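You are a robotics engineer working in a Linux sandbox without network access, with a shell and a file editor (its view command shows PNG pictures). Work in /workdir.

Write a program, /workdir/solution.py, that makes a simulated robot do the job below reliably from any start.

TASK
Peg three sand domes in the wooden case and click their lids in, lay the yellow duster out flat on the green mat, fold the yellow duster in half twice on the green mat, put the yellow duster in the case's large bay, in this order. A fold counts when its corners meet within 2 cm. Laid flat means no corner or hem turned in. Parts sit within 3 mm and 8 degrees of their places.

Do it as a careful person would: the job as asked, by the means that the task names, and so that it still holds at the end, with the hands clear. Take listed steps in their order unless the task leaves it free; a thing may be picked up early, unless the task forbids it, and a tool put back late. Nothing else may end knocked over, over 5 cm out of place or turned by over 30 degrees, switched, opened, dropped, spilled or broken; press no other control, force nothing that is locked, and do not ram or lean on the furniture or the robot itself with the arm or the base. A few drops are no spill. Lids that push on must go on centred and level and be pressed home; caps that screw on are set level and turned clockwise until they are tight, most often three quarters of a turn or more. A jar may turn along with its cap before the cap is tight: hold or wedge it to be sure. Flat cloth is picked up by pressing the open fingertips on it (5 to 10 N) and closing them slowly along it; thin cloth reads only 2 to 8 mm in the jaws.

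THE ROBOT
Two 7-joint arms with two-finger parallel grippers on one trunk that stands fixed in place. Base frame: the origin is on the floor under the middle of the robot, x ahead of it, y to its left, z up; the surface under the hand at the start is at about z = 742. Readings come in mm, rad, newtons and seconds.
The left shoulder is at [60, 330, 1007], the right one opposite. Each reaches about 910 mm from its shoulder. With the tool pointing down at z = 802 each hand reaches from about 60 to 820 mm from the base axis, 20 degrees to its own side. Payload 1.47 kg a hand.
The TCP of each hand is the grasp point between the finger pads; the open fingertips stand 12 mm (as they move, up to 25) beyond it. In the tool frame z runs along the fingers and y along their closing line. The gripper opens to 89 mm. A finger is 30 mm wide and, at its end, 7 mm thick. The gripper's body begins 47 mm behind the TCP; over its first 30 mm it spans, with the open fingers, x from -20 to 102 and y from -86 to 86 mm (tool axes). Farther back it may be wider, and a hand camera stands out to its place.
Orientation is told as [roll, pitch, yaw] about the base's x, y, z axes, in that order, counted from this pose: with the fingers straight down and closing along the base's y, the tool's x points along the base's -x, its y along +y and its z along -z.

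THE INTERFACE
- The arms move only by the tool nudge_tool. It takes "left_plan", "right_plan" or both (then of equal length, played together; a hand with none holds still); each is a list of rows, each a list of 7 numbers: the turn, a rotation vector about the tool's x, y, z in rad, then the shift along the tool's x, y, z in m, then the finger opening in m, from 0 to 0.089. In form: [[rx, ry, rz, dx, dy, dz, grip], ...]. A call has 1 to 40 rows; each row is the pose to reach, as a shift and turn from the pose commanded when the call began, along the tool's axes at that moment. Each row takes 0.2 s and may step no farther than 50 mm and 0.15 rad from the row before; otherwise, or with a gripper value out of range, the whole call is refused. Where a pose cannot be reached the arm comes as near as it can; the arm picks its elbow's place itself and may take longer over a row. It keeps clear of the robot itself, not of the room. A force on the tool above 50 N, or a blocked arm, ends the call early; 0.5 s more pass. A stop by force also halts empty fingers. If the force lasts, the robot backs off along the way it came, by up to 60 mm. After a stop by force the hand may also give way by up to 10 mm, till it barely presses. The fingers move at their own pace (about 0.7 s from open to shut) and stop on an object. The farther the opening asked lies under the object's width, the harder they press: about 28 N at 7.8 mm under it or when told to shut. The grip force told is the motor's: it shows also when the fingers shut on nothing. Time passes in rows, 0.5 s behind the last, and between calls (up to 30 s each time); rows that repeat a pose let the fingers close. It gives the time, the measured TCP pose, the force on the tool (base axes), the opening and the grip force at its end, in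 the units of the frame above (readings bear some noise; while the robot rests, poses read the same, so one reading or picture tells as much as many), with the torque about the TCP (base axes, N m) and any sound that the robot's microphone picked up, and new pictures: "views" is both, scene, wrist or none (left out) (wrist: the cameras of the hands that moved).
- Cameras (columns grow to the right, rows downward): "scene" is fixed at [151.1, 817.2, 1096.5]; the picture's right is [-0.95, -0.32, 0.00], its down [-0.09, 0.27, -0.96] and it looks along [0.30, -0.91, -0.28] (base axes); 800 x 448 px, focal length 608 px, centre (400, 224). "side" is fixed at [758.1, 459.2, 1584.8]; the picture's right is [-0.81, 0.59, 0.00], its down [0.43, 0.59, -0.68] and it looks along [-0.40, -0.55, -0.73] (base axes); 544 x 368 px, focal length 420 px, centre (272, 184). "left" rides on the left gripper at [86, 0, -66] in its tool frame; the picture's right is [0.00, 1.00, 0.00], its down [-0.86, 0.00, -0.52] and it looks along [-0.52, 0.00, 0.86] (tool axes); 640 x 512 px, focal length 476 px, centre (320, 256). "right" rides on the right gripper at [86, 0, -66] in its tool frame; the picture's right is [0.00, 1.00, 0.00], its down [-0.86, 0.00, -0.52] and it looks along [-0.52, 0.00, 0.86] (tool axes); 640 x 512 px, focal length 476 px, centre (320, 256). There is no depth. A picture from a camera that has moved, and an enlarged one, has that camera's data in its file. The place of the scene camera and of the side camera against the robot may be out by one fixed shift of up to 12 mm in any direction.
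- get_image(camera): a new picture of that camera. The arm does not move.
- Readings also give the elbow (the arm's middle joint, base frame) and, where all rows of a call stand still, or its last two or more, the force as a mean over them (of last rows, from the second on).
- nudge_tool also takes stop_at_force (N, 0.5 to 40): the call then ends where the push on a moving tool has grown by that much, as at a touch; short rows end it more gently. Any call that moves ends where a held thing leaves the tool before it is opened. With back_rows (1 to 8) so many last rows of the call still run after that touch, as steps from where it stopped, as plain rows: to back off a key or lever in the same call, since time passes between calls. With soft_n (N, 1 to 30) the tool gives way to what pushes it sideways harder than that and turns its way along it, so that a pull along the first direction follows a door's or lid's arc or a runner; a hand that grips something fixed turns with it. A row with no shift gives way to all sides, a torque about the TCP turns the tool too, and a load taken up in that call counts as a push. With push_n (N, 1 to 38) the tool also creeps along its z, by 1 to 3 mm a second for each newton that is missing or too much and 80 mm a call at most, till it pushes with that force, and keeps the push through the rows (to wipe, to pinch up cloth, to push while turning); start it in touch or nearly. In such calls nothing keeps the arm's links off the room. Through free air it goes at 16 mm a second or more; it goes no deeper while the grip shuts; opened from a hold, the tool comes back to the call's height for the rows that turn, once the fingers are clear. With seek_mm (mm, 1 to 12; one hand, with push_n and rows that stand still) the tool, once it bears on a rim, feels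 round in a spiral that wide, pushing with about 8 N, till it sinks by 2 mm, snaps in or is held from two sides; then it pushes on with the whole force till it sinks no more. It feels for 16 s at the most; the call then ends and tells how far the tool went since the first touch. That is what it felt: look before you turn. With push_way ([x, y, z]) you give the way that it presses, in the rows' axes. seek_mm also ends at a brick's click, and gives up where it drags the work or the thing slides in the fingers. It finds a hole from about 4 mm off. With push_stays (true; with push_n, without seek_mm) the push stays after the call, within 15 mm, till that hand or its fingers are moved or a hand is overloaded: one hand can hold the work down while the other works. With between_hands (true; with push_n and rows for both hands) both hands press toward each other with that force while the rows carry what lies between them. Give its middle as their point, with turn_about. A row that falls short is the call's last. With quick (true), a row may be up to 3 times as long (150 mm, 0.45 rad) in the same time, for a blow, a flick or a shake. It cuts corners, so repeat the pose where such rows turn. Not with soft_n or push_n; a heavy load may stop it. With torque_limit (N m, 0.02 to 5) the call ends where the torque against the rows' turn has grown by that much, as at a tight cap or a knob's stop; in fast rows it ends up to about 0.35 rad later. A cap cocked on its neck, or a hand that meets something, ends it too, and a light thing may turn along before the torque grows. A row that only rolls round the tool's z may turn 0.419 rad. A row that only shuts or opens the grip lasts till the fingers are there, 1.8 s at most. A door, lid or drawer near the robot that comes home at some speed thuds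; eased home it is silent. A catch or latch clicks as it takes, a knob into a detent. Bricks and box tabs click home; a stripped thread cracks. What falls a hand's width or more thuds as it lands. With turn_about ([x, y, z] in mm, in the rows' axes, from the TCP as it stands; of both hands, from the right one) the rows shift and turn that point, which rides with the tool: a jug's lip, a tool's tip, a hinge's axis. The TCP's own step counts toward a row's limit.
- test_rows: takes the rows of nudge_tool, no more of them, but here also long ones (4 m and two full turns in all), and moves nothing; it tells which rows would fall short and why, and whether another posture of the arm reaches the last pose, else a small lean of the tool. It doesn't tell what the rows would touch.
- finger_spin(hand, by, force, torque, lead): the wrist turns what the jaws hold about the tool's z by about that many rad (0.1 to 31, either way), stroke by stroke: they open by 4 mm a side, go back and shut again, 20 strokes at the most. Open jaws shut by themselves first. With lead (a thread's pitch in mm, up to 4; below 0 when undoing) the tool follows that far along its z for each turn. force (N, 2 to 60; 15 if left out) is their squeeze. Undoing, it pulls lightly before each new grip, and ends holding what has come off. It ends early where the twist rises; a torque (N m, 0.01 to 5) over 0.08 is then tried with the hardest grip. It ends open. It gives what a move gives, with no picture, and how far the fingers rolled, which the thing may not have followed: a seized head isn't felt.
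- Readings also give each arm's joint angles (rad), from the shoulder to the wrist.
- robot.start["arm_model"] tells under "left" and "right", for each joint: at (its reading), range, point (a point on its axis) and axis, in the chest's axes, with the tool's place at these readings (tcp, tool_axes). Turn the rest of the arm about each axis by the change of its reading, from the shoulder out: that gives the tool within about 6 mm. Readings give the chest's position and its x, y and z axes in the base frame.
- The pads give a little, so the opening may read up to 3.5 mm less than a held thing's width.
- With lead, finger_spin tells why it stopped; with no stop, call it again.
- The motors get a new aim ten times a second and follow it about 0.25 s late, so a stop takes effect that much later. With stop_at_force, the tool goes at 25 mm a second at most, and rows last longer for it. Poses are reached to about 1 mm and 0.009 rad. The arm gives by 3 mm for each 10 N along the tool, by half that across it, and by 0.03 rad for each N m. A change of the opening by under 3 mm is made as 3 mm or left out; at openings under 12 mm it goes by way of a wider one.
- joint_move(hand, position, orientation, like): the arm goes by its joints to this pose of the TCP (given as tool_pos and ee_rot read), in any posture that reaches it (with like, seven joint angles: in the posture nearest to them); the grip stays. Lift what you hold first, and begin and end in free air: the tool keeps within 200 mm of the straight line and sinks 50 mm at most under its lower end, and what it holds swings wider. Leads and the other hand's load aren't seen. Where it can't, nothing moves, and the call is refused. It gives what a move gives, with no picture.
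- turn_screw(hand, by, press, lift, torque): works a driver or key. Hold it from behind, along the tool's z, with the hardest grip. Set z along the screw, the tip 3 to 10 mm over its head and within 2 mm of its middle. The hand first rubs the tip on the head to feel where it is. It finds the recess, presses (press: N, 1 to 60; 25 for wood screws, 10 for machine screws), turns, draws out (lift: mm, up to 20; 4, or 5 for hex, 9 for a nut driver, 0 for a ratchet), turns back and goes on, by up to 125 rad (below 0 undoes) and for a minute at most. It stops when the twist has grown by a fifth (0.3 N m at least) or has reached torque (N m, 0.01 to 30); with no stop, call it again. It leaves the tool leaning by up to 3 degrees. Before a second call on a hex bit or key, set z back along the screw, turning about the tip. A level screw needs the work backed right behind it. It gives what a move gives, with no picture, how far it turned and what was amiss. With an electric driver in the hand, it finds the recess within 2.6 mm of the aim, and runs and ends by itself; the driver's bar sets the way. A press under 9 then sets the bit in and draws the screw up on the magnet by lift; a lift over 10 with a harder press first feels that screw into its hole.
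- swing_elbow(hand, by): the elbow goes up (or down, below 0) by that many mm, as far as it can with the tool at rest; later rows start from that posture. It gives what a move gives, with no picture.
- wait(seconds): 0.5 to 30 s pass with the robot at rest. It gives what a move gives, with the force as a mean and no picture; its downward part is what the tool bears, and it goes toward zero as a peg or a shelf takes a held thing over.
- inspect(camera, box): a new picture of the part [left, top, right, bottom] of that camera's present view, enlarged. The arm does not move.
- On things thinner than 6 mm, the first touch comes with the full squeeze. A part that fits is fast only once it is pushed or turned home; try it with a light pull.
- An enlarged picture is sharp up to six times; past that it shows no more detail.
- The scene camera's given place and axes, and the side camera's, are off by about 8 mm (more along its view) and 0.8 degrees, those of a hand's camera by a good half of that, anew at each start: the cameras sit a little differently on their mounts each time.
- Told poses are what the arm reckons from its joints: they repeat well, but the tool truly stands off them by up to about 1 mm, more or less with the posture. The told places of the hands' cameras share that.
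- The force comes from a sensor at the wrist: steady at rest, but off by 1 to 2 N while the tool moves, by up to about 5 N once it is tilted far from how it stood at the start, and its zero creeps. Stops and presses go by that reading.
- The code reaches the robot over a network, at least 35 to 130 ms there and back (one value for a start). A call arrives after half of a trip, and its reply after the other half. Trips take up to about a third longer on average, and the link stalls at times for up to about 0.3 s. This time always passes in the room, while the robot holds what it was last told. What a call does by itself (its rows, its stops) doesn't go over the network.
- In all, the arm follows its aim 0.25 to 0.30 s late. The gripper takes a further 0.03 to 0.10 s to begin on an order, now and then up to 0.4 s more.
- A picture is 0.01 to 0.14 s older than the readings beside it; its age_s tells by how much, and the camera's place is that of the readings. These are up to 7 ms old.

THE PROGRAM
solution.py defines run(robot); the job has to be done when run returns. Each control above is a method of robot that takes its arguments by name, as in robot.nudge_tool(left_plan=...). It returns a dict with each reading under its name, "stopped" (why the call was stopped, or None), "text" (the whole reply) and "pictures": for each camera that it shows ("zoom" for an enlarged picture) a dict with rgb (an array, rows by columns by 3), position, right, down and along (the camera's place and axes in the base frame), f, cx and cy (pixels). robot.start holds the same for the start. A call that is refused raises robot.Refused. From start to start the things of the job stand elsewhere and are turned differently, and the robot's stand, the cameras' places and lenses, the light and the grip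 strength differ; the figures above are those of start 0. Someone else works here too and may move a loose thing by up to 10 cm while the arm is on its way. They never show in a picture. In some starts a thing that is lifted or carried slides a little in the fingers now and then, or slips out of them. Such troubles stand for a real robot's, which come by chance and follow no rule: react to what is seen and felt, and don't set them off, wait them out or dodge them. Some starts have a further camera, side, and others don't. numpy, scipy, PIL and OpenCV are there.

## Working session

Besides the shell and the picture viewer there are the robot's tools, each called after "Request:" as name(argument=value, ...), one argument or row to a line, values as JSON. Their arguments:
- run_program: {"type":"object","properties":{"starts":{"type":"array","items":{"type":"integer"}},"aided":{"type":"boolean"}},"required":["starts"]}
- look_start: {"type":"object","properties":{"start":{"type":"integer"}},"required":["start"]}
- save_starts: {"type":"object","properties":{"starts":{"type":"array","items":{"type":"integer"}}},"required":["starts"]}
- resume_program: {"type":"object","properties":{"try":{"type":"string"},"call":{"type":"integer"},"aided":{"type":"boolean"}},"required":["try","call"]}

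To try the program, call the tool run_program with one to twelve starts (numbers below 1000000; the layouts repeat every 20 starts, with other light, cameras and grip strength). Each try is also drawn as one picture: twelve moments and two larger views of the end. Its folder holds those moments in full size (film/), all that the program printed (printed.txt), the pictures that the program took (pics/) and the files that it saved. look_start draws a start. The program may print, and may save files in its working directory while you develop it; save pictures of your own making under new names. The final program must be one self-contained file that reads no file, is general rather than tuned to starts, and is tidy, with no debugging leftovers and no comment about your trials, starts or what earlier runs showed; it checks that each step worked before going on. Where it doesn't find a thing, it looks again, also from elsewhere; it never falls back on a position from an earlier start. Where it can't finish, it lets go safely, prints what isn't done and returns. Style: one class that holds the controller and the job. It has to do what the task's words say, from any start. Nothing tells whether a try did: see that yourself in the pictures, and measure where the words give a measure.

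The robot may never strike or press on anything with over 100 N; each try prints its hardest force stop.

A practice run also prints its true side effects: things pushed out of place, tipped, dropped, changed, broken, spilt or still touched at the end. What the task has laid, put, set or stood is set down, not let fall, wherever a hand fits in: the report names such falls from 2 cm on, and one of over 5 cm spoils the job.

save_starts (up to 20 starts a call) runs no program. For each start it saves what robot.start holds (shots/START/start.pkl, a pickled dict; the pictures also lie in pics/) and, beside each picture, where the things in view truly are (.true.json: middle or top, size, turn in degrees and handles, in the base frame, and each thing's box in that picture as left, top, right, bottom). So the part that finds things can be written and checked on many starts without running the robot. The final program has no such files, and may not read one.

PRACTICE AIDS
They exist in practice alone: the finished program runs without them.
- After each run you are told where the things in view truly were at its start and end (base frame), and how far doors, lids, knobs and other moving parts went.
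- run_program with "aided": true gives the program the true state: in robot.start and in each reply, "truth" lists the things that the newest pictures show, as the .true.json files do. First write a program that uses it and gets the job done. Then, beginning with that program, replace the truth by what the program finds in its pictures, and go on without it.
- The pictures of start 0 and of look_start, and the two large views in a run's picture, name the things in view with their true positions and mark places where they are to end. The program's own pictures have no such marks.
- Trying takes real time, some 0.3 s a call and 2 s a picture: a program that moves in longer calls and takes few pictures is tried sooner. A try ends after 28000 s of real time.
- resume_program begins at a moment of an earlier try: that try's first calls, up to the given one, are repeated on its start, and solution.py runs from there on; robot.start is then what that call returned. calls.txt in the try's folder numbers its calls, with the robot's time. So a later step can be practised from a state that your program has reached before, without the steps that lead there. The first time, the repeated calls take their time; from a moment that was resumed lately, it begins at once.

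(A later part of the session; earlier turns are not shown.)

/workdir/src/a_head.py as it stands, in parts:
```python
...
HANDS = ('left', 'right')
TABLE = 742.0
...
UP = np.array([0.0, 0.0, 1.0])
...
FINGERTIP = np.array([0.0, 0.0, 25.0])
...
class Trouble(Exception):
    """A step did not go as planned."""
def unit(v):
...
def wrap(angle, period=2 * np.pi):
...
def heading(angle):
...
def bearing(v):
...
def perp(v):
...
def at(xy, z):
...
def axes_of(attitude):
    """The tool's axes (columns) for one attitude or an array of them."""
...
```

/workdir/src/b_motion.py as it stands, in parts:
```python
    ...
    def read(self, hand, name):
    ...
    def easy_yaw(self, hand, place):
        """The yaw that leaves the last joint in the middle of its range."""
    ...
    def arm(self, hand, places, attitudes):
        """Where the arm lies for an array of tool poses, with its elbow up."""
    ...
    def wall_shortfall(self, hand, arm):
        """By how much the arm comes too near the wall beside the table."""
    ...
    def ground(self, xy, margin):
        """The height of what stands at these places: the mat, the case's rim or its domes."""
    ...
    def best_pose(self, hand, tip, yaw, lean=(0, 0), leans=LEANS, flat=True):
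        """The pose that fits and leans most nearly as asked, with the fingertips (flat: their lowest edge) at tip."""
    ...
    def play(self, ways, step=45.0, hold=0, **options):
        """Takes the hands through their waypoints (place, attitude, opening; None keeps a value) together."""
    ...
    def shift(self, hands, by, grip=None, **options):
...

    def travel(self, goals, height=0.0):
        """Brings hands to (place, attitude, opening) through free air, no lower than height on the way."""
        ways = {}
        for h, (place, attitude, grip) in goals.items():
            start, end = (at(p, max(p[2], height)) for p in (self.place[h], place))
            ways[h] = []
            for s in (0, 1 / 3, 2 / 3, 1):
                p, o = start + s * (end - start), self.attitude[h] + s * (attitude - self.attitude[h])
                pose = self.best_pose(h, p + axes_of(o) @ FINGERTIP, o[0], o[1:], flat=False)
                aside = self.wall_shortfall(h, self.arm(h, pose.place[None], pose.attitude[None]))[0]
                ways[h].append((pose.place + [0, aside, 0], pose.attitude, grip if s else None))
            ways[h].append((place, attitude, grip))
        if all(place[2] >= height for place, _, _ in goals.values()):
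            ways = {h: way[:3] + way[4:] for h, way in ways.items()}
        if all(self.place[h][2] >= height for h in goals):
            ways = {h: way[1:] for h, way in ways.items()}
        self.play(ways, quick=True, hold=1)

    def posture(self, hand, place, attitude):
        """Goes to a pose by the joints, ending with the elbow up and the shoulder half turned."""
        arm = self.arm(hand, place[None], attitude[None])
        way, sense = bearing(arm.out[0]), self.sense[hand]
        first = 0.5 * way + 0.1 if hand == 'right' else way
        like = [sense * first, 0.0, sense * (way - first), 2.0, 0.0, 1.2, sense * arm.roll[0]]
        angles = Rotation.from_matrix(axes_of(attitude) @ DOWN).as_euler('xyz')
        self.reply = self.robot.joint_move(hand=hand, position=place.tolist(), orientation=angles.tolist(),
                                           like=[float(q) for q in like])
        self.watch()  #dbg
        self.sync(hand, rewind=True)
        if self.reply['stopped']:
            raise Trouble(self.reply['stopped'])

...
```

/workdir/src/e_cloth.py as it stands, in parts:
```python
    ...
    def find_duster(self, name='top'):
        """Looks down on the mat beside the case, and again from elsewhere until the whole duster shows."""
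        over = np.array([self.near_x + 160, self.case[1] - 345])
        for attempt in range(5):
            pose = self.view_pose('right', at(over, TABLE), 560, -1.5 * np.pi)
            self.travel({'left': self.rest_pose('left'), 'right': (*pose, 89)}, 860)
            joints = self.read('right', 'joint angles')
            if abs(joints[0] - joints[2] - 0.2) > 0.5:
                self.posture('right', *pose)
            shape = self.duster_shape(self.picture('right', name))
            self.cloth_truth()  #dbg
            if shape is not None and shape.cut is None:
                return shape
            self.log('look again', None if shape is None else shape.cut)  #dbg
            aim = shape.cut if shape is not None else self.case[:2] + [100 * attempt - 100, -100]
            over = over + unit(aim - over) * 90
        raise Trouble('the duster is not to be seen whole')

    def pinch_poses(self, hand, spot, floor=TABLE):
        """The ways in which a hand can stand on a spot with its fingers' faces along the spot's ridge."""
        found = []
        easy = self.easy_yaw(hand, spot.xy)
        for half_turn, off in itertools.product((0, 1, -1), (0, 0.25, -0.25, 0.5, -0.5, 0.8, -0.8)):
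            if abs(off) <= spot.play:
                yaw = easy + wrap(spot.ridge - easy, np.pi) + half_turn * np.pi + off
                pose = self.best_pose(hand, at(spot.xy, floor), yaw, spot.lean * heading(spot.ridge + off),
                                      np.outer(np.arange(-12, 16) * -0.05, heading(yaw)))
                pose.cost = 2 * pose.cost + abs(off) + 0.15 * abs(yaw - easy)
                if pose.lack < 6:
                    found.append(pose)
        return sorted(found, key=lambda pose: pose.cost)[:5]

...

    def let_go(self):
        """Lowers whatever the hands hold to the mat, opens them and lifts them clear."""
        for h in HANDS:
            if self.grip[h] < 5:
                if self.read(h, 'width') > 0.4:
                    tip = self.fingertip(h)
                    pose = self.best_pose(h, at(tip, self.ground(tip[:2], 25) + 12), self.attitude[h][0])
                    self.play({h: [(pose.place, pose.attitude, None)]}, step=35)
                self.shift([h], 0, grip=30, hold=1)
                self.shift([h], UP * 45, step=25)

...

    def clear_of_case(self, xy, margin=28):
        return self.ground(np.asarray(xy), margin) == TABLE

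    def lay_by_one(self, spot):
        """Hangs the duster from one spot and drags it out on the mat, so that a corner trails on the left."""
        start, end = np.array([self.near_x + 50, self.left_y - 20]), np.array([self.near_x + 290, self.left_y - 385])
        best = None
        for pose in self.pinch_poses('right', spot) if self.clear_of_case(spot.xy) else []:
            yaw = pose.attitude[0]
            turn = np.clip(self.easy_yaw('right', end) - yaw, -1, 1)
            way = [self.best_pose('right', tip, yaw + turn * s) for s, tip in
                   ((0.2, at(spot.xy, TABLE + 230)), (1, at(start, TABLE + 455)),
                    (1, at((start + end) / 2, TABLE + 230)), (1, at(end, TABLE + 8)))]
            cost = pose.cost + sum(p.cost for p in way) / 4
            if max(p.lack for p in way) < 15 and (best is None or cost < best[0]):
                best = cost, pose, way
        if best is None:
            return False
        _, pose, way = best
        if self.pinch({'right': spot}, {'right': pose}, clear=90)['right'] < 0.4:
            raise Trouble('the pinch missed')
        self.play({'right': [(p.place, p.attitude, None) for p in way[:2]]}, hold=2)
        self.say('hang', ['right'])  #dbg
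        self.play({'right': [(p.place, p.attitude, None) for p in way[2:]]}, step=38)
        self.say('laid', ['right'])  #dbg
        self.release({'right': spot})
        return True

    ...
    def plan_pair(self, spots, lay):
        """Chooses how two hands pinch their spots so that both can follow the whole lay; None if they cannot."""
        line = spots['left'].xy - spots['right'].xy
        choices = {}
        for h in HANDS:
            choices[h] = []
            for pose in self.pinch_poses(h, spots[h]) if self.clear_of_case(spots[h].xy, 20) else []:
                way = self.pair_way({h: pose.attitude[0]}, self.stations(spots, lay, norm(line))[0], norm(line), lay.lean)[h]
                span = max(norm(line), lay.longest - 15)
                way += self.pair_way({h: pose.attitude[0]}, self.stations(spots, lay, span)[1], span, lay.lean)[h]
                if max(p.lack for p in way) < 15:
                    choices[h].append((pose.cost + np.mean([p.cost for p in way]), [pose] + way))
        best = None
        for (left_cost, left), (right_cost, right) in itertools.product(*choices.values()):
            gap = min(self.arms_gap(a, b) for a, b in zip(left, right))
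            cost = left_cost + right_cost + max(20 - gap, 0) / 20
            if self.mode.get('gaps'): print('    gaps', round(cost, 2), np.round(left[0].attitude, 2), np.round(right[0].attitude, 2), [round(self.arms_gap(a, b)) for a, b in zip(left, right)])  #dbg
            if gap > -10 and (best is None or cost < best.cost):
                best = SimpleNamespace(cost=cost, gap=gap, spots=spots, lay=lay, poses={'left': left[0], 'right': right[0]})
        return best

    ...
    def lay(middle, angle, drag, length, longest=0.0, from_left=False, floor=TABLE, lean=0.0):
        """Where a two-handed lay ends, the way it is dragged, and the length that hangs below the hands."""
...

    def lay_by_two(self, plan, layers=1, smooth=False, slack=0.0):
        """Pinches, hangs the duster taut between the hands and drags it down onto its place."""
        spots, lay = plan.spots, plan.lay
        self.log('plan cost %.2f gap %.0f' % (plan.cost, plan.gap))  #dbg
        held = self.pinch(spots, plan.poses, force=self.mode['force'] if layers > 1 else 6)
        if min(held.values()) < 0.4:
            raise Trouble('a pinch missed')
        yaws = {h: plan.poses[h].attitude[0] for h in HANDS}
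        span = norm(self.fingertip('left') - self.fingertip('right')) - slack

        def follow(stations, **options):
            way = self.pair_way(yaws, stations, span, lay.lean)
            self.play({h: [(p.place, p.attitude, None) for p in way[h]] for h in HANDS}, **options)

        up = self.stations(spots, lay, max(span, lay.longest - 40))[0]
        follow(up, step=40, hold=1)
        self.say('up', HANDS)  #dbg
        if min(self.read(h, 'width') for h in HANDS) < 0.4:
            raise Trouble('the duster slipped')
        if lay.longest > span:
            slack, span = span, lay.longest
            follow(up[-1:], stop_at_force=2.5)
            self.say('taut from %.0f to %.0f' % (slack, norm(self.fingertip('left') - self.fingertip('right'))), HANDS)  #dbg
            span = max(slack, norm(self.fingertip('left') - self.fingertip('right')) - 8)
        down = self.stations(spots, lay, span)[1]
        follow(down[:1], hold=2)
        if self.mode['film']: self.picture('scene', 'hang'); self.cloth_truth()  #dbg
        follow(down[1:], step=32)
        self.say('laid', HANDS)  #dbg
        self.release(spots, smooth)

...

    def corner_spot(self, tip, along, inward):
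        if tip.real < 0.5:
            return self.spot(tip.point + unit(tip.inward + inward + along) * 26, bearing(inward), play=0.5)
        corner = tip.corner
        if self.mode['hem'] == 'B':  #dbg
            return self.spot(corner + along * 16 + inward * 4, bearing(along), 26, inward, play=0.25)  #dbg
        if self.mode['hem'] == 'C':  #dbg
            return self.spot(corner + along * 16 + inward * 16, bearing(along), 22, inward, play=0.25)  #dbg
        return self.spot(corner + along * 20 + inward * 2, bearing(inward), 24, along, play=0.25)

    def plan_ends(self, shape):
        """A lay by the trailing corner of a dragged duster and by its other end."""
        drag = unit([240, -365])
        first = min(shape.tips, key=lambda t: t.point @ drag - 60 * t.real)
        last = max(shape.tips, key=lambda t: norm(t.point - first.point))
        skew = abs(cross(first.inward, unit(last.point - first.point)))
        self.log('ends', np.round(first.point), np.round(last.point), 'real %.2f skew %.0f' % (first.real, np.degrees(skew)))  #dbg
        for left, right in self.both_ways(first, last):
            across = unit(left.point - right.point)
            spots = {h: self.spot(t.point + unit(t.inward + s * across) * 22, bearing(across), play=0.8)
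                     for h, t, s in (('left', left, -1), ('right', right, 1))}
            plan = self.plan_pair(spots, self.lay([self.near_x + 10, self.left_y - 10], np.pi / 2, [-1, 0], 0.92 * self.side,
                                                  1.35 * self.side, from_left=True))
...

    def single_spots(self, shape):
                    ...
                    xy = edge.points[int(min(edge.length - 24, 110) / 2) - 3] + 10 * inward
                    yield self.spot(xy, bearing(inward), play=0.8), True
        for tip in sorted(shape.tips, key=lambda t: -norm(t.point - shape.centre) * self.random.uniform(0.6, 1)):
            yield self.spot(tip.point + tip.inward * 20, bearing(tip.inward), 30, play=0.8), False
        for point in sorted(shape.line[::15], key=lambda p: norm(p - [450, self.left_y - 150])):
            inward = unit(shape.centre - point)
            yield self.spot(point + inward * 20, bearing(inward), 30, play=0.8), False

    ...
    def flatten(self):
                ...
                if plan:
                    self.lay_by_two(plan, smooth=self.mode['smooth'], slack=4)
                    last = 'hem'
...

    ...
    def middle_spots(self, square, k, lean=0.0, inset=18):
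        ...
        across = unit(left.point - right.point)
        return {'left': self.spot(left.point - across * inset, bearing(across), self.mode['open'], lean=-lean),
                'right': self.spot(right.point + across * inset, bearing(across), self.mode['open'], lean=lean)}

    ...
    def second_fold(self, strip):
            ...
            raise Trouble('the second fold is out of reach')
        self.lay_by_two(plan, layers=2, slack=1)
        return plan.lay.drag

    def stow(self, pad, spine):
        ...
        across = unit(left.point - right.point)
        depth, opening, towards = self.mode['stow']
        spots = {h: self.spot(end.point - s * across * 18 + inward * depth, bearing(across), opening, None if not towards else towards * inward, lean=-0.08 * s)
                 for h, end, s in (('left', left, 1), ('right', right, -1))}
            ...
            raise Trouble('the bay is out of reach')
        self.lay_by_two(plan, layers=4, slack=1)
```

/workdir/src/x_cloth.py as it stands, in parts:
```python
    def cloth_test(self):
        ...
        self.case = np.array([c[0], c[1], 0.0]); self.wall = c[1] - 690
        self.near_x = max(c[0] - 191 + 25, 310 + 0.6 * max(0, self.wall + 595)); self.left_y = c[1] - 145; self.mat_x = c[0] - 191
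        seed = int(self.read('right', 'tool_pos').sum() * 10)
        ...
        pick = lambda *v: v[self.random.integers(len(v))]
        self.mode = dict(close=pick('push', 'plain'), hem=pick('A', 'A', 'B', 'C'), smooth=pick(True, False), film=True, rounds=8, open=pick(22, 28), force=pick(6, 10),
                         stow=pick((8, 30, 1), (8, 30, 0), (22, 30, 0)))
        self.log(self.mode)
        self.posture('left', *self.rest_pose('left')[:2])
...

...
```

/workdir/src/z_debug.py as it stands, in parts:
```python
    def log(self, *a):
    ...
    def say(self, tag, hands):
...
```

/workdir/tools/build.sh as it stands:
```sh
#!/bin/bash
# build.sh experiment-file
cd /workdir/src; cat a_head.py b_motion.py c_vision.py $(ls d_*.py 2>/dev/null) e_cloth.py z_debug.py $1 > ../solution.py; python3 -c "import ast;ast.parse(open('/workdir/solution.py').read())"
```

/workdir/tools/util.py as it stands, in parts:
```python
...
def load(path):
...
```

View /workdir/tmp/a.png

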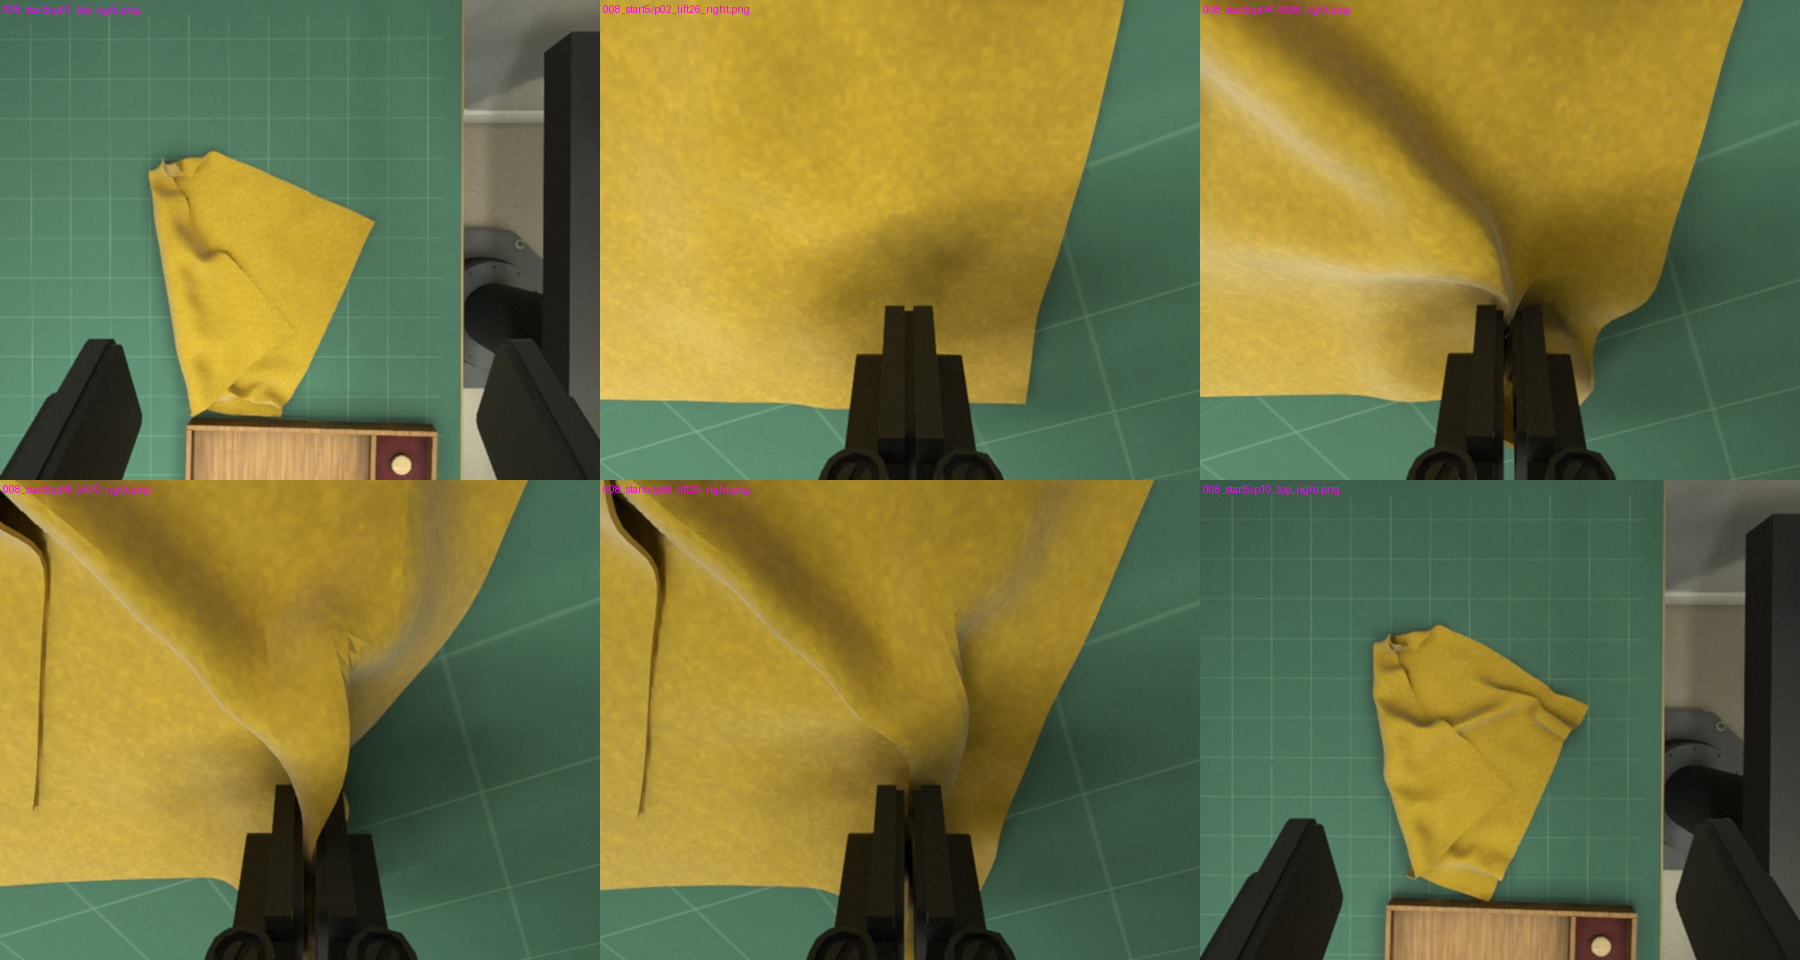

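```bash
cd /workdir && python3 - <<'E'
import re
s=open('src/e_cloth.py').read()
a=s.index('    def pinch_poses'); b=s.index('    def let_go')
s=s[:a]+'''    def pinch_poses(self, hand, spot):
        """The ways in which a hand can stand on a spot with its fingers' faces along the spot's ridge."""
        found = []
        easy = self.easy_yaw(hand, spot.xy)
        fingers = np.array([[x, s * (spot.opening / 2 + y), z] for x in (-16, 16) for s in (-1, 1) for y, z in ((8, 25), (20, 0))])
        for half_turn, off in itertools.product((0, 1, -1), (0, 0.25, -0.25, 0.5, -0.5, 0.8, -0.8, 1.2, -1.2, 1.57)):
            if abs(off) <= spot.play:
                yaw = easy + wrap(spot.ridge - easy, np.pi) + half_turn * np.pi + off
                pose = self.best_pose(hand, at(spot.xy, spot.floor), yaw, spot.lean * heading(spot.ridge + off),
                                      np.outer(np.arange(-12, 16) * -0.05, heading(yaw)))
                pose.cost = 2 * pose.cost + abs(off) + 0.15 * abs(yaw - easy)
                outer = pose.place + fingers @ axes_of(pose.attitude).T
                if pose.lack < 6 and (self.ground(outer[:, :2], 6) <= np.maximum(outer[:, 2], TABLE)).all():
                    found.append(pose)
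        return sorted(found, key=lambda pose: pose.cost)[:5]

    @staticmethod
    def spot(xy, ridge, inward, opening=40, play=0.0, lean=0.0, spread=False):
        """A place to pinch, and the way into the cloth from there. With spread the pinch is smoothed out again."""
        return SimpleNamespace(xy=xy, ridge=ridge, inward=inward, opening=opening, play=play, lean=lean, spread=spread,
                               floor=TABLE)

    def pinch(self, spots, poses, clear=45, force=8):
        """Presses the open fingertips on the cloth, shuts them slowly along it and lifts it a little."""
        hands = list(spots)
        self.travel({h: (poses[h].place + UP * clear, poses[h].attitude, spots[h].opening) for h in hands}, 850)
        for attempt in range(3):
            openings = {h: spots[h].opening + 9 * attempt for h in hands}
            places = {h: poses[h].place + at(spots[h].inward * 4.5 * attempt, 0) for h in hands}
            self.play({h: [(places[h] + UP * 25, None, openings[h]), (places[h] + UP * 4, None, None)] for h in hands}, step=25)
            self.shift(hands, 0, push_n=force, hold=3)
            self.say('press', hands)  #dbg
            self.play({h: [(None, None, w) for w in (*np.linspace(openings[h], 14, 4)[1:], 0)] for h in hands},
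                      hold=1, push_n=force)
            self.say('shut', hands)  #dbg
            if all(self.holds(h) for h in hands):
                try:
                    self.shift(hands, UP * 25, step=13)
                except Trouble:
                    if 'left the tool' not in (self.reply['stopped'] or ''):
                        raise
                self.say('lifted', hands)  #dbg
            hands = [h for h in hands if not self.holds(h)]
            if not hands:
                return
            self.log('MISS', hands)  #dbg
            self.shift(hands, UP * 15)
        raise Trouble('a pinch missed')

    def holds(self, hand):
        return self.grip[hand] < 5 and self.read(hand, 'width') > 0.6

    def release(self, spots):
        """Opens the fingers where they stand, or presses and draws the outer finger outward to undo the pinch."""
        spread = [h for h in spots if spots[h].spread]
        if spread:
            self.shift(spread, 0, push_n=4, hold=3)
            self.say('pressrel', spread)  #dbg
            ways = {}
            for h in spread:
                y = axes_of(self.attitude[h])[:, 1] * spots[h].outer
                ways[h] = [(self.place[h] + y * w / 2, None, w) for w in np.linspace(14, spots[h].opening + 8, 4)]
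            self.play(ways, hold=1, push_n=4)
        if len(spread) < len(spots):
            self.shift([h for h in spots if h not in spread], 0, grip=24, hold=1)
        self.shift(list(spots), UP * 45, step=15)

'''+s[b:]
s=s.replace("if self.read(h, 'width') > 0.4:","if self.holds(h):")
s=s.replace('''    def clear_of_case(self, xy, margin=28):
        return self.ground(np.asarray(xy), margin) == TABLE

''','')
s=s.replace(" if self.clear_of_case(spot.xy) else []","").replace(" if self.clear_of_case(spots[h].xy, 20) else []","")
s=s.replace('''        if self.pinch({'right': spot}, {'right': pose}, clear=90)['right'] < 0.4:
            raise Trouble('the pinch missed')
''','''        self.pinch({'right': spot}, {'right': pose}, clear=90)
''')
s=s.replace("def lay_by_two(self, plan, layers=1, smooth=False, slack=0.0):","def lay_by_two(self, plan, slack=0.0):")
s=s.replace('''        held = self.pinch(spots, plan.poses, force=self.mode['force'] if layers > 1 else 6)
        if min(held.values()) < 0.4:
            raise Trouble('a pinch missed')
''','''        self.pinch(spots, plan.poses)
        for h, spot in spots.items():
            spot.outer = -np.sign(axes_of(self.attitude[h])[:2, 1] @ spot.inward)
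''')
s=s.replace("if min(self.read(h, 'width') for h in HANDS) < 0.4:","if not all(self.holds(h) for h in HANDS):")
s=s.replace("self.release(spots, smooth)","self.release(spots)")
a=s.index('    def corner_spot'); b=s.index('    def plan_ends')
s=s[:a]+'''    def corner_spot(self, tip, along, inward):
        g = self.mode['open']
        if tip.real < 0.5:
            into = unit(tip.inward + inward + along)
            return self.spot(tip.point + into * 26, bearing(perp(into)), into, play=1.57)
        corner, into = tip.corner, unit(along + inward)
        if self.mode['hem'] == 'C':  #dbg
            return self.spot(corner + along * 13 + inward * (g / 2 + 5), bearing(along), inward, g, play=0.25, spread=True)  #dbg
        if self.mode['hem'] == 'D':  #dbg
            return self.spot(corner + into * (g / 2 + 10), bearing(perp(into)), into, g, play=0.25, spread=True)  #dbg
        return self.spot(corner + along * (g / 2 + 5) + inward * 10, bearing(inward), along, g, play=0.25, spread=True)

'''+s[b:]
s=s.replace('''            spots = {h: self.spot(t.point + unit(t.inward + s * across) * 22, bearing(across), play=0.8)
''','''            spots = {h: self.spot(t.point + unit(t.inward + s * across) * 28, bearing(across), s * across, play=1.57)
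''')
s=s.replace("self.lay([self.near_x + 10, self.left_y - 10], np.pi / 2","self.lay([self.near_x + 20, self.left_y - 45], np.pi / 2")
s=s.replace("yield self.spot(xy, bearing(inward), play=0.8), True","yield self.spot(xy, bearing(inward), inward, play=0.5), True")
s=s.replace("yield self.spot(tip.point + tip.inward * 20, bearing(tip.inward), 30, play=0.8), False","yield self.spot(tip.point + tip.inward * 26, bearing(tip.inward), tip.inward, play=1.57), False")
s=s.replace("yield self.spot(point + inward * 20, bearing(inward), 30, play=0.8), False","yield self.spot(point + inward * 26, bearing(inward), inward, play=1.57), False")
s=s.replace("self.lay_by_two(plan, smooth=self.mode['smooth'], slack=4)","self.lay_by_two(plan, slack=4)")
s=s.replace("bearing(across), self.mode['open'], lean=-lean)","bearing(across), -across, self.mode['open'], lean=-lean)").replace("bearing(across), self.mode['open'], lean=lean)","bearing(across), across, self.mode['open'], lean=lean)")
s=s.replace("self.lay_by_two(plan, layers=2, slack=1)","self.lay_by_two(plan, slack=1)").replace("self.lay_by_two(plan, layers=4, slack=1)","self.lay_by_two(plan, slack=1)")
s=s.replace("        depth, opening, towards = self.mode['stow']\n","        depth, opening = self.mode['stow']\n").replace("bearing(across), opening, None if not towards else towards * inward, lean=-0.08 * s)","bearing(across), inward, opening, lean=-0.08 * s)")
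s=s.replace("start, end = np.array([self.near_x + 50, self.left_y - 20]), np.array([self.near_x + 290, self.left_y - 385])","start, end = np.array([self.near_x + 50, self.left_y - 35]), np.array([self.near_x + 290, self.left_y - 385])")
open('src/e_cloth.py','w').write(s)
s=open('src/x_cloth.py').read()
a=s.index('        self.mode = dict'); b=s.index('        self.log(self.mode)')
s=s[:a]+"        self.mode = dict(hem='ACD'[seed % 3], film=True, rounds=8, open=40, stow=(24, 40))\n"+s[b:]
open('src/x_cloth.py','w').write(s)
E
cat tools/mock.py; tools/build.sh x_cloth.py && python3 tools/mock.py 0 2>&1 | tail -20
```

```text
import sys,pickle,copy,time; sys.path[:0]=['/workdir','/workdir/tools']
from solution import *
class Mock:
    class Refused(Exception): pass
    def __init__(s,k):
        s.start=pickle.load(open(f'/workdir/shots/{k}/start.pkl','rb')); s.start['truth']=json.load(open(f'/workdir/shots/{k}/pics/000_scene.true.json'))['things']
        s.r=copy.copy(s.start); s.job=None; s.worst=0; s.gap=1e9
        s.P={h:np.array(s.r[h+'_tool_pos']) for h in HANDS}; s.R={h:Rotation.from_euler('xyz',s.r[h+'_ee_rot']).as_matrix()@DOWN for h in HANDS}
    def out(s):
        s.r=copy.copy(s.r)
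        for h in HANDS:
            s.r[h+'_tool_pos']=s.P[h].round(1).tolist(); s.r[h+'_ee_rot']=Rotation.from_matrix(s.R[h]@DOWN).as_euler('xyz').tolist()
        s.r['text']=''; s.r['right_elbow']=[0,0,0]; return s.r
    def nudge_tool(s,left_plan=None,right_plan=None,**kw):
        tr={}
        for h,pl in zip(HANDS,(left_plan,right_plan)):
            if pl is None: continue
            pl=np.array(pl); assert 1<=len(pl)<=40
            k=3 if kw.get('quick') else 1
            assert norm(np.diff(np.r_[[[0,0,0]],pl[:,3:6]],axis=0)).max()<=0.05*k
            Rs=Rotation.from_rotvec(np.r_[[[0,0,0]],pl[:,:3]]); assert (Rs[:-1].inv()*Rs[1:]).magnitude().max()<=0.15*k
            assert 0<=pl[:,6].min() and pl[:,6].max()<=0.089
            Ps=s.P[h]+pl[:,3:6]@s.R[h].T*1000; Ms=s.R[h]@Rs[1:].as_matrix()
            y=s.job.attitude[h][0]; os=[]
            for M in Ms: os.append(attitude_of(M,y)); y=os[-1][0]
            m=s.job.misfit(h,Ps,np.array(os))
            if m.max()>12:
                i=m.argmax(); a=s.job.arm(h,Ps[i:i+1],np.array(os[i:i+1])); print('   MISFIT',h,round(m.max()),Ps[i].round(),os[i].round(2),'span',a.span.round(),'bend',a.bend.round(2),'roll',a.roll.round(2),'wall',s.job.wall_shortfall(h,a).round(),kw)
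            tr[h]=[SimpleNamespace(place=p,attitude=o) for p,o in zip(Ps,os)]
            s.P[h],s.R[h]=Ps[-1],Ms[-1]; g=pl[-1,6]*1000
            s.r[h+'_width']=max(g,1.6); s.r[h+'_finger_force']=20 if g<1.6 else 0
        n=len(next(iter(tr.values())))
        for h in HANDS: tr.setdefault(h,[SimpleNamespace(place=s.P[h],attitude=s.job.attitude[h])]*n)
        g=[s.job.arms_gap(a,b) for a,b in zip(tr['left'],tr['right'])]
        if min(g)<-5: i=int(np.argmin(g)); print('   GAP',round(min(g)),tr['left'][i].place.round(),tr['right'][i].place.round(),kw)
        s.r['t']+=0.2*n+0.5
        return s.out()
    def joint_move(s,hand,position,orientation,like):
        s.P[hand]=np.array(position); s.R[hand]=Rotation.from_euler('xyz',orientation).as_matrix()@DOWN; s.r[hand+'_joint angles']=like; return s.out()
    def get_image(s,camera):
        if camera=='scene': return s.start
        R=s.R[camera]; p=dict(position=s.P[camera]+R@CAMERA,right=R[:,1],down=R@[-.856,0,-.517],along=R@[-.517,0,.856],f=476,cx=320,cy=256)
        im=np.full((512,640,3),(70,110,90),np.uint8); poly=s.polys.pop(0) if len(s.polys)>1 else s.polys[0]
        cv2.fillPoly(im,[(project(p,np.c_[poly,np.full(len(poly),744)])*8).astype(np.int32)],(200,160,45),cv2.LINE_AA,3); p['rgb']=im
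        return {'pictures':{camera:p}}
def rect(c,a,l,w): return np.array([c+heading(a)*i*l/2+perp(heading(a))*k*w/2 for i,k in((1,1),(-1,1),(-1,-1),(1,-1))])
if __name__=='__main__':
  import os; os.chdir('/workdir/tmp')
  for k in map(int,sys.argv[1:]):
    m=Mock(k); j=Job(m); m.job=j; j.say=lambda *a:None; j.keep=lambda *a:None; j.cloth_truth=lambda:None
    c=j.thing('wooden case')['centre']; j.mock=1; x0=max(c[0]-166,310+0.6*max(0,c[1]-95)); yl=c[1]-145; d=np.array(j.thing('yellow duster')['centre'][:2]); o=np.array([x0,yl])
    dr=-perp(heading(2.45))
    m.polys=[d+np.array([[-130,0],[-30,-60],[90,-50],[130,10],[0,60]]), o+np.array([[80,-70],[40,-180],[290,-390],[150,-100]]),
      o+np.array([[5,10],[5,-400],[100,-380],[270,-170]]), o+np.array([[320,-20],[300,0],[0,0],[0,-320],[290,-320],[320,-290]]), rect(o+[160,-160],0,320,320),
      rect(o+[130,-160],2.4,320,160), rect(o+[40,-100]+heading(-.25)*75,-.25,160,160)]
    print('=====',k,c); t=time.time(); j.cloth_test(); print('cpu',time.time()-t)
  19.7 ROUND after tip area 26685 [(390, -166, 0.95)]
  19.7 hem [ 351. -276.] [ 599. -483.] 0.06
  19.7 ends [ 390. -166.] [ 599. -483.] real 0.95 skew 9
  19.7 plan cost 0.57 gap 120
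  40.3 ROUND after ends area 63543 [(580, -265, 0.87), (315, -494, 0.41)]
  40.3 hem [ 580. -265.] [316. -85.] 1.65
  40.3 plan cost 0.34 gap 81
  63.7 ROUND after hem area 102848 [(310, -96, 1.0), (310, -415, 1.0)]
  63.7 square sides [322. 321. 322. 321.] wavy 15.0 skew 0.0 blunt [ 1.8  1.4 21.6 14.1]
  63.7 hem [310. -96.] [ 310. -415.] 2.92
  63.7 plan cost 0.36 gap 129
  85.8 ROUND after hem area 103524 [(630, -415, 1.0), (630, -95, 1.0), (310, -95, 1.0), (310, -414, 1.0)]
  85.8 square sides [322. 321. 322. 321.] wavy 1.0 skew 0.0 blunt [1.6 1.7 1.5 1.6]
  85.8 FLAT
  85.8 plan cost 0.32 gap 20
 102.7 square sides [321. 162. 321. 162.] wavy 0.8 skew 0.4 blunt [1.5 1.3 1.3 1.5]
 102.7 plan cost 0.64 gap 43
 119.8 square sides [161. 161. 162. 161.] wavy 0.7 skew 0.2 blunt [1.  1.3 1.6 1.6]
 119.8 plan cost 0.65 gap 43
cpu 2.907031536102295
```

```bash
cd /workdir && python3 - <<'E'
import json
L=[json.loads(l) for l in open('runs/007_start7/track.txt')]
k=[i for i,r in enumerate(L) if r['stopped'] and 'block' in r['stopped']]
print(k)
for r in L[max(0,k[0]-12):k[0]+3]:
    print(r['t'],r['right_tool_pos'],r['right_ee_rot'],r['right_joint angles'],r['right_elbow'],(r['stopped'] or '')[:90])
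print(L[k[0]]['text'])
import pickle
s=pickle.load(open('shots/7/start.pkl','rb')); print(s['arm_model']['right']['range'])
E
```

```text
[34, 35, 38, 56, 59]
56.8 [580.8, -431.3, 769.0] [0.011, -0.007, -1.55] [0.286, 0.552, -0.499, 1.993, 0.403, 0.681, -2.056] [252.1, -300.0, 1232.0] 
57.9 [580.3, -431.3, 769.1] [0.011, -0.007, -1.55] [0.286, 0.55, -0.499, 1.995, 0.401, 0.681, -2.056] [251.9, -300.1, 1233.0] 
58.9 [579.8, -431.3, 768.9] [0.007, -0.007, -1.552] [0.286, 0.55, -0.501, 1.995, 0.4, 0.684, -2.054] [251.9, -300.1, 1233.0] 
60.5 [579.7, -431.1, 792.5] [0.002, -0.005, -1.552] [0.302, 0.503, -0.524, 1.988, 0.358, 0.74, -2.025] [240.1, -301.0, 1242.0] 
63.5 [646.9, -386.3, 1084.4] [0.002, -0.002, -1.601] [0.283, 0.49, -0.585, 1.117, 0.262, 1.602, -1.777] [237.9, -308.0, 1244.9] 
67.7 [647.1, -463.9, 1085.0] [0.003, -0.051, -1.602] [0.152, 0.543, -0.59, 1.044, 0.244, 1.613, -1.892] [251.1, -330.1, 1234.9] stopped in row 2 (left hand): the force on the tool changed by as much as was asked; the c
68.9 [647.0, -471.7, 1084.9] [0.004, -0.094, -1.609] [0.169, 0.539, -0.602, 1.058, 0.208, 1.59, -1.883] [250.0, -328.0, 1235.9] 
72.8 [323.2, -473.9, 770.6] [0.005, 0.0, -1.606] [0.215, -0.145, -0.778, 2.852, -0.257, 0.4, -1.857] [63.1, -367.1, 1301.9] 
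74.4 [322.8, -473.7, 770.1] [0.002, 0.0, -1.608] [0.216, -0.143, -0.778, 2.852, -0.253, 0.403, -1.857] [63.1, -367.1, 1301.9] 
75.6 [322.2, -474.2, 815.0] [0.003, 0.0, -1.608] [0.15, -0.365, -0.726, 2.822, -0.408, 0.634, -1.742] [-1.9, -375.0, 1295.0] 
79.1 [473.6, -205.6, 1201.1] [-0.004, 0.543, 1.566] [-0.044, 0.161, 0.73, 1.257, -0.592, 2.065, 2.066] [146.8, -299.0, 1290.0] 
81.0 [472.9, -205.5, 1201.7] [0.004, 0.543, 1.571] [0.805, 0.129, -0.257, 1.267, -0.469, 2.009, 1.969] [131.0, -276.0, 1290.8] 
83.9 [342.1, -421.3, 913.0] [0.075, 0.08, 2.272] [0.635, -0.803, -0.796, 2.676, -0.705, 1.203, 1.192] [-67.0, -470.0, 1237.1] stopped in row 9 (right hand): the arm was blocked (forearm on something outside); the com
84.7 [342.3, -418.5, 914.3] [0.075, 0.084, 2.272] [0.635, -0.803, -0.785, 2.676, -0.7, 1.204, 1.199] [-66.0, -469.1, 1236.8] stopped in row 2 (right hand): the arm was blocked (forearm on something outside); the com
87.5 [476.4, -208.5, 1200.9] [0.003, 0.541, 1.566] [0.805, 0.134, -0.271, 1.264, -0.468, 2.004, 1.965] [132.0, -274.9, 1290.9] 
["left joints allow a turn about the tool's z of: [2.618, -4.189]", "right joints allow a turn about the tool's z of: [3.491, -4.712]", 'the right forearm leant on something, up to 68 N', 'hardest press of base, trunk or arm so far: 65 N', 'stops so far: 1', 'stopped in row 9 (right hand): the arm was blocked (forearm on something outside); the commanded pose is now the measured one']
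[[-3.05433, 3.05433], [-2.02458, 2.05949], [-3.05433, 3.05433], [-0.05236, 3.15905], [-3.05433, 3.05433], [-1.65806, 3.10669], [-3.05433, 3.05433]]
```

```bash
cd /workdir && cat tools/kin.py; python3 - <<'E'
import json,glob,numpy as np
for d in sorted(glob.glob('runs/007_*')):
    L=[json.loads(l) for l in open(d+'/track.txt')]
    calls=[l.split()[-1] for l in open(d+'/calls.txt') if 'get_image' not in l]
    J=np.array([r['right_joint angles'] for r in L]); E=np.array([r['right_elbow'] for r in L]); JL=np.array([r['left_joint angles'] for r in L])
    jm=[i for i,c in enumerate(calls) if c=='joint_move']
    print(d[9:],'j1 %.2f..%.2f j2min %.2f elbow ymin %.0f'%(J[2:,0].min(),J[2:,0].max(),J[2:,1].min(),E[2:,1].min()),' after jm:',[(round(J[i-1,0],2),round(J[i,0],2),round(J[i,2],2)) for i in jm[1:6]], 'L j1 %.2f..%.2f'%(JL[2:,0].min(),JL[2:,0].max()))
E
```

```text
import pickle, numpy as np
from scipy.spatial.transform import Rotation as Rot
S=pickle.load(open('/workdir/shots/0/start.pkl','rb'))
def fk(h,q,S=S):
    m=S['arm_model'][h]
    pts=np.array(m['point']+[m['tcp']],float); ax=np.array(m['axis'],float); T=np.array(m['tool_axes']).T
    for i in range(7):
        R=Rot.from_rotvec(ax[i]*(q[i]-m['at'][i])).as_matrix()
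        pts[i+1:]=(pts[i+1:]-pts[i])@R.T+pts[i]; ax[i+1:]=ax[i+1:]@R.T; T=R@T
    return pts+[0,0,1007],ax,T
if __name__=='__main__':
    for q in ([1.7,-0.7,-2.1,2.,-0.8,0.9,0.1],[1.3,-0.6,-1.8,2.3,-0.8,0.8,0],[1.3,-0.4,-0.9,2.,-0.3,1.4,0.5],[1.4,-0.3,-1,1.7,-0.3,1.6,0.4],[1.3,0.3,-1.1,2.4,0.4,0.7,-0.2]):
        p,ax,T=fk('right',q); print(q,'\n',np.round(p[2:]).tolist(), np.round(ax[3],2))
    for i in range(20):
        s=pickle.load(open(f'/workdir/shots/{i}/start.pkl','rb'))
        import json
        t=json.load(open(f'/workdir/shots/{i}/pics/000_scene.true.json'))['things']
        c=[x for x in t if x['name']=='wooden case'][0]['centre']
        print(i,c,'wall~',c[1]-695,'R',s['right_joint angles'],s['right_elbow'],'L',s['left_joint angles'],s['left_elbow'])
start0 j1 -0.02..1.09 j2min -0.90 elbow ymin -497  after jm: [(np.float64(1.32), np.float64(0.69), np.float64(-0.2)), (np.float64(0.69), np.float64(0.69), np.float64(-0.2)), (np.float64(0.72), np.float64(0.72), np.float64(-0.23))] L j1 -0.46..0.87
start1 j1 -0.11..0.75 j2min -0.39 elbow ymin -361  after jm: [(np.float64(1.4), np.float64(0.75), np.float64(-0.26)), (np.float64(0.75), np.float64(0.75), np.float64(-0.27)), (np.float64(0.7), np.float64(0.7), np.float64(-0.21)), (np.float64(0.69), np.float64(0.69), np.float64(-0.21))] L j1 -0.18..0.79
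start10 j1 -0.03..0.79 j2min 0.08 elbow ymin -342  after jm: [(np.float64(0.85), np.float64(0.75), np.float64(-0.23)), (np.float64(0.75), np.float64(0.75), np.float64(-0.23)), (np.float64(0.79), np.float64(0.79), np.float64(-0.29)), (np.float64(0.79), np.float64(0.79), np.float64(-0.3)), (np.float64(0.72), np.float64(0.71), np.float64(-0.18))] L j1 -0.23..0.71
start11 j1 0.03..0.74 j2min 0.24 elbow ymin -327  after jm: [(np.float64(0.52), np.float64(0.73), np.float64(-0.17)), (np.float64(0.72), np.float64(0.73), np.float64(-0.17)), (np.float64(0.73), np.float64(0.73), np.float64(-0.19)), (np.float64(0.73), np.float64(0.73), np.float64(-0.19)), (np.float64(0.74), np.float64(0.74), np.float64(-0.19))] L j1 -0.37..0.53
start14 j1 0.07..1.03 j2min -0.24 elbow ymin -361  after jm: [(np.float64(0.52), np.float64(0.84), np.float64(-0.13)), (np.float64(0.84), np.float64(0.84), np.float64(-0.13)), (np.float64(0.99), np.float64(0.99), np.float64(-0.36)), (np.float64(0.96), np.float64(0.96), np.float64(-0.32)), (np.float64(0.97), np.float64(0.97), np.float64(-0.34))] L j1 -2.07..0.46
start16 j1 -0.01..0.77 j2min 0.07 elbow ymin -334  after jm: [(np.float64(1.45), np.float64(0.76), np.float64(-0.26)), (np.float64(0.77), np.float64(0.76), np.float64(-0.26)), (np.float64(0.72), np.float64(0.72), np.float64(-0.2)), (np.float64(0.71), np.float64(0.71), np.float64(-0.18)), (np.float64(0.72), np.float64(0.72), np.float64(-0.19))] L j1 -0.29..0.84
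start17 j1 0.01..0.94 j2min -0.38 elbow ymin -364  after jm: [(np.float64(2.0), np.float64(0.94), np.float64(-0.5)), (np.float64(0.94), np.float64(0.94), np.float64(-0.5)), (np.float64(0.79), np.float64(0.79), np.float64(-0.34)), (np.float64(0.76), np.float64(0.76), np.float64(-0.31)), (np.float64(0.74), np.float64(0.74), np.float64(-0.28))] L j1 -0.25..0.92
start19 j1 -0.11..0.55 j2min -0.24 elbow ymin -361  after jm: [(np.float64(-1.16), np.float64(0.44), np.float64(0.05))] L j1 -0.02..0.83
start3 j1 0.10..0.82 j2min 0.07 elbow ymin -320  after jm: [(np.float64(0.53), np.float64(0.79), np.float64(-0.29)), (np.float64(0.78), np.float64(0.79), np.float64(-0.29)), (np.float64(0.74), np.float64(0.74), np.float64(-0.23)), (np.float64(0.78), np.float64(0.78), np.float64(-0.28)), (np.float64(0.78), np.float64(0.78), np.float64(-0.29))] L j1 -0.37..0.58
start5 j1 0.12..0.91 j2min -0.41 elbow ymin -358  after jm: [(np.float64(1.07), np.float64(0.76), np.float64(-0.25)), (np.float64(0.76), np.float64(0.76), np.float64(-0.25)), (np.float64(0.88), np.float64(0.88), np.float64(-0.42)), (np.float64(0.85), np.float64(0.85), np.float64(-0.39)), (np.float64(0.8), np.float64(0.81), np.float64(-0.32))] L j1 -0.25..0.47
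start6 j1 -0.64..-0.08 j2min -0.44 elbow ymin -442  after jm: [(np.float64(1.29), np.float64(-0.08), np.float64(0.44)), (np.float64(-0.08), np.float64(-0.08), np.float64(0.43)), (np.float64(-0.11), np.float64(-0.11), np.float64(0.46)), (np.float64(-0.09), np.float64(-0.09), np.float64(0.44)), (np.float64(-0.24), np.float64(-0.24), np.float64(0.58))] L j1 0.00..0.89
start7 j1 -0.04..1.00 j2min -0.80 elbow ymin -470  after jm: [(np.float64(1.6), np.float64(0.93), np.float64(-0.4)), (np.float64(0.93), np.float64(0.93), np.float64(-0.4)), (np.float64(1.0), np.float64(1.0), np.float64(-0.48)), (np.float64(-0.04), np.float64(0.8), np.float64(-0.26)), (np.float64(0.8), np.float64(0.81), np.float64(-0.26))] L j1 -0.20..0.62
```

```bash
cd /workdir && python3 - <<'E'
s=open('src/b_motion.py').read()
a=s.index('    def travel'); b=s.index('    def posture')
s=s[:a]+'''    def free_pose(self, hand, place, attitude):
        """The pose, or one near it that fits: leant about the fingertips, and moved off the wall if need be."""
        pose = self.best_pose(hand, place + axes_of(attitude) @ FINGERTIP, attitude[0], attitude[1:], flat=False)
        aside = self.wall_shortfall(hand, self.arm(hand, pose.place[None], pose.attitude[None]))[0]
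        return pose.place + [aside, aside, 0], pose.attitude

    def travel(self, goals, height=0.0):
        """Brings hands to (place, attitude, opening) through free air, no lower than height on the way."""
        ways = {}
        for h, (place, attitude, grip) in goals.items():
            start, end = (at(p, max(p[2], height)) for p in (self.place[h], place))
            ways[h] = [(*self.free_pose(h, start + s * (end - start), self.attitude[h] + s * (attitude - self.attitude[h])),
                        grip if s else None) for s in np.linspace(0, 1, 5)] + [(place, attitude, grip)]
        if all(place[2] >= height for place, _, _ in goals.values()):
            ways = {h: way[:-2] + way[-1:] for h, way in ways.items()}
        if all(self.place[h][2] >= height for h in goals):
            ways = {h: way[1:] for h, way in ways.items()}
        self.play(ways, quick=True, hold=1)

'''+s[b:]
open('src/b_motion.py','w').write(s)
s=open('src/e_cloth.py').read()
s=s.replace('''            joints = self.read('right', 'joint angles')
            if abs(joints[0] - joints[2] - 0.2) > 0.5:
''','''            if abs(self.read('right', 'joint angles')[0]) > 1.2:
''')
s=s.replace("self.travel({h: (poses[h].place + UP * clear, poses[h].attitude, spots[h].opening) for h in hands}, 850)","self.travel({h: (*self.free_pose(h, poses[h].place + UP * clear, poses[h].attitude), spots[h].opening) for h in hands}, 850)")
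s=s.replace("[(places[h] + UP * 25, None, openings[h]),","[(places[h] + UP * 25, poses[h].attitude, openings[h]),")
open('src/e_cloth.py','w').write(s)
s=open('src/x_cloth.py').read()
s=s.replace("310 + 0.6 * max(0, self.wall + 595)","330 + 0.5 * max(0, self.wall + 620)").replace("hem='ACD'[seed % 3]","hem='ACD'[int(c[0] // 50 + seed) % 3]").replace("rounds=8","rounds=7")
open('src/x_cloth.py','w').write(s)
E
tools/build.sh x_cloth.py && python3 tools/mock.py 0 7 11 6 3 2>&1 | grep -E "=====|MISFIT|GAP|FLAT|TROUBLE|Error"
```

```text
===== 0 [390.0, 50.0, 754.0]
  88.2 FLAT
===== 7 [440.0, 100.0, 754.0]
  89.6 FLAT
===== 11 [540.0, 200.0, 754.0]
  89.4 FLAT
===== 6 [440.0, 0.0, 754.0]
  88.8 FLAT
 108.3 TROUBLE the second fold is out of reach
===== 3 [390.0, 150.0, 754.0]
  91.0 FLAT
```

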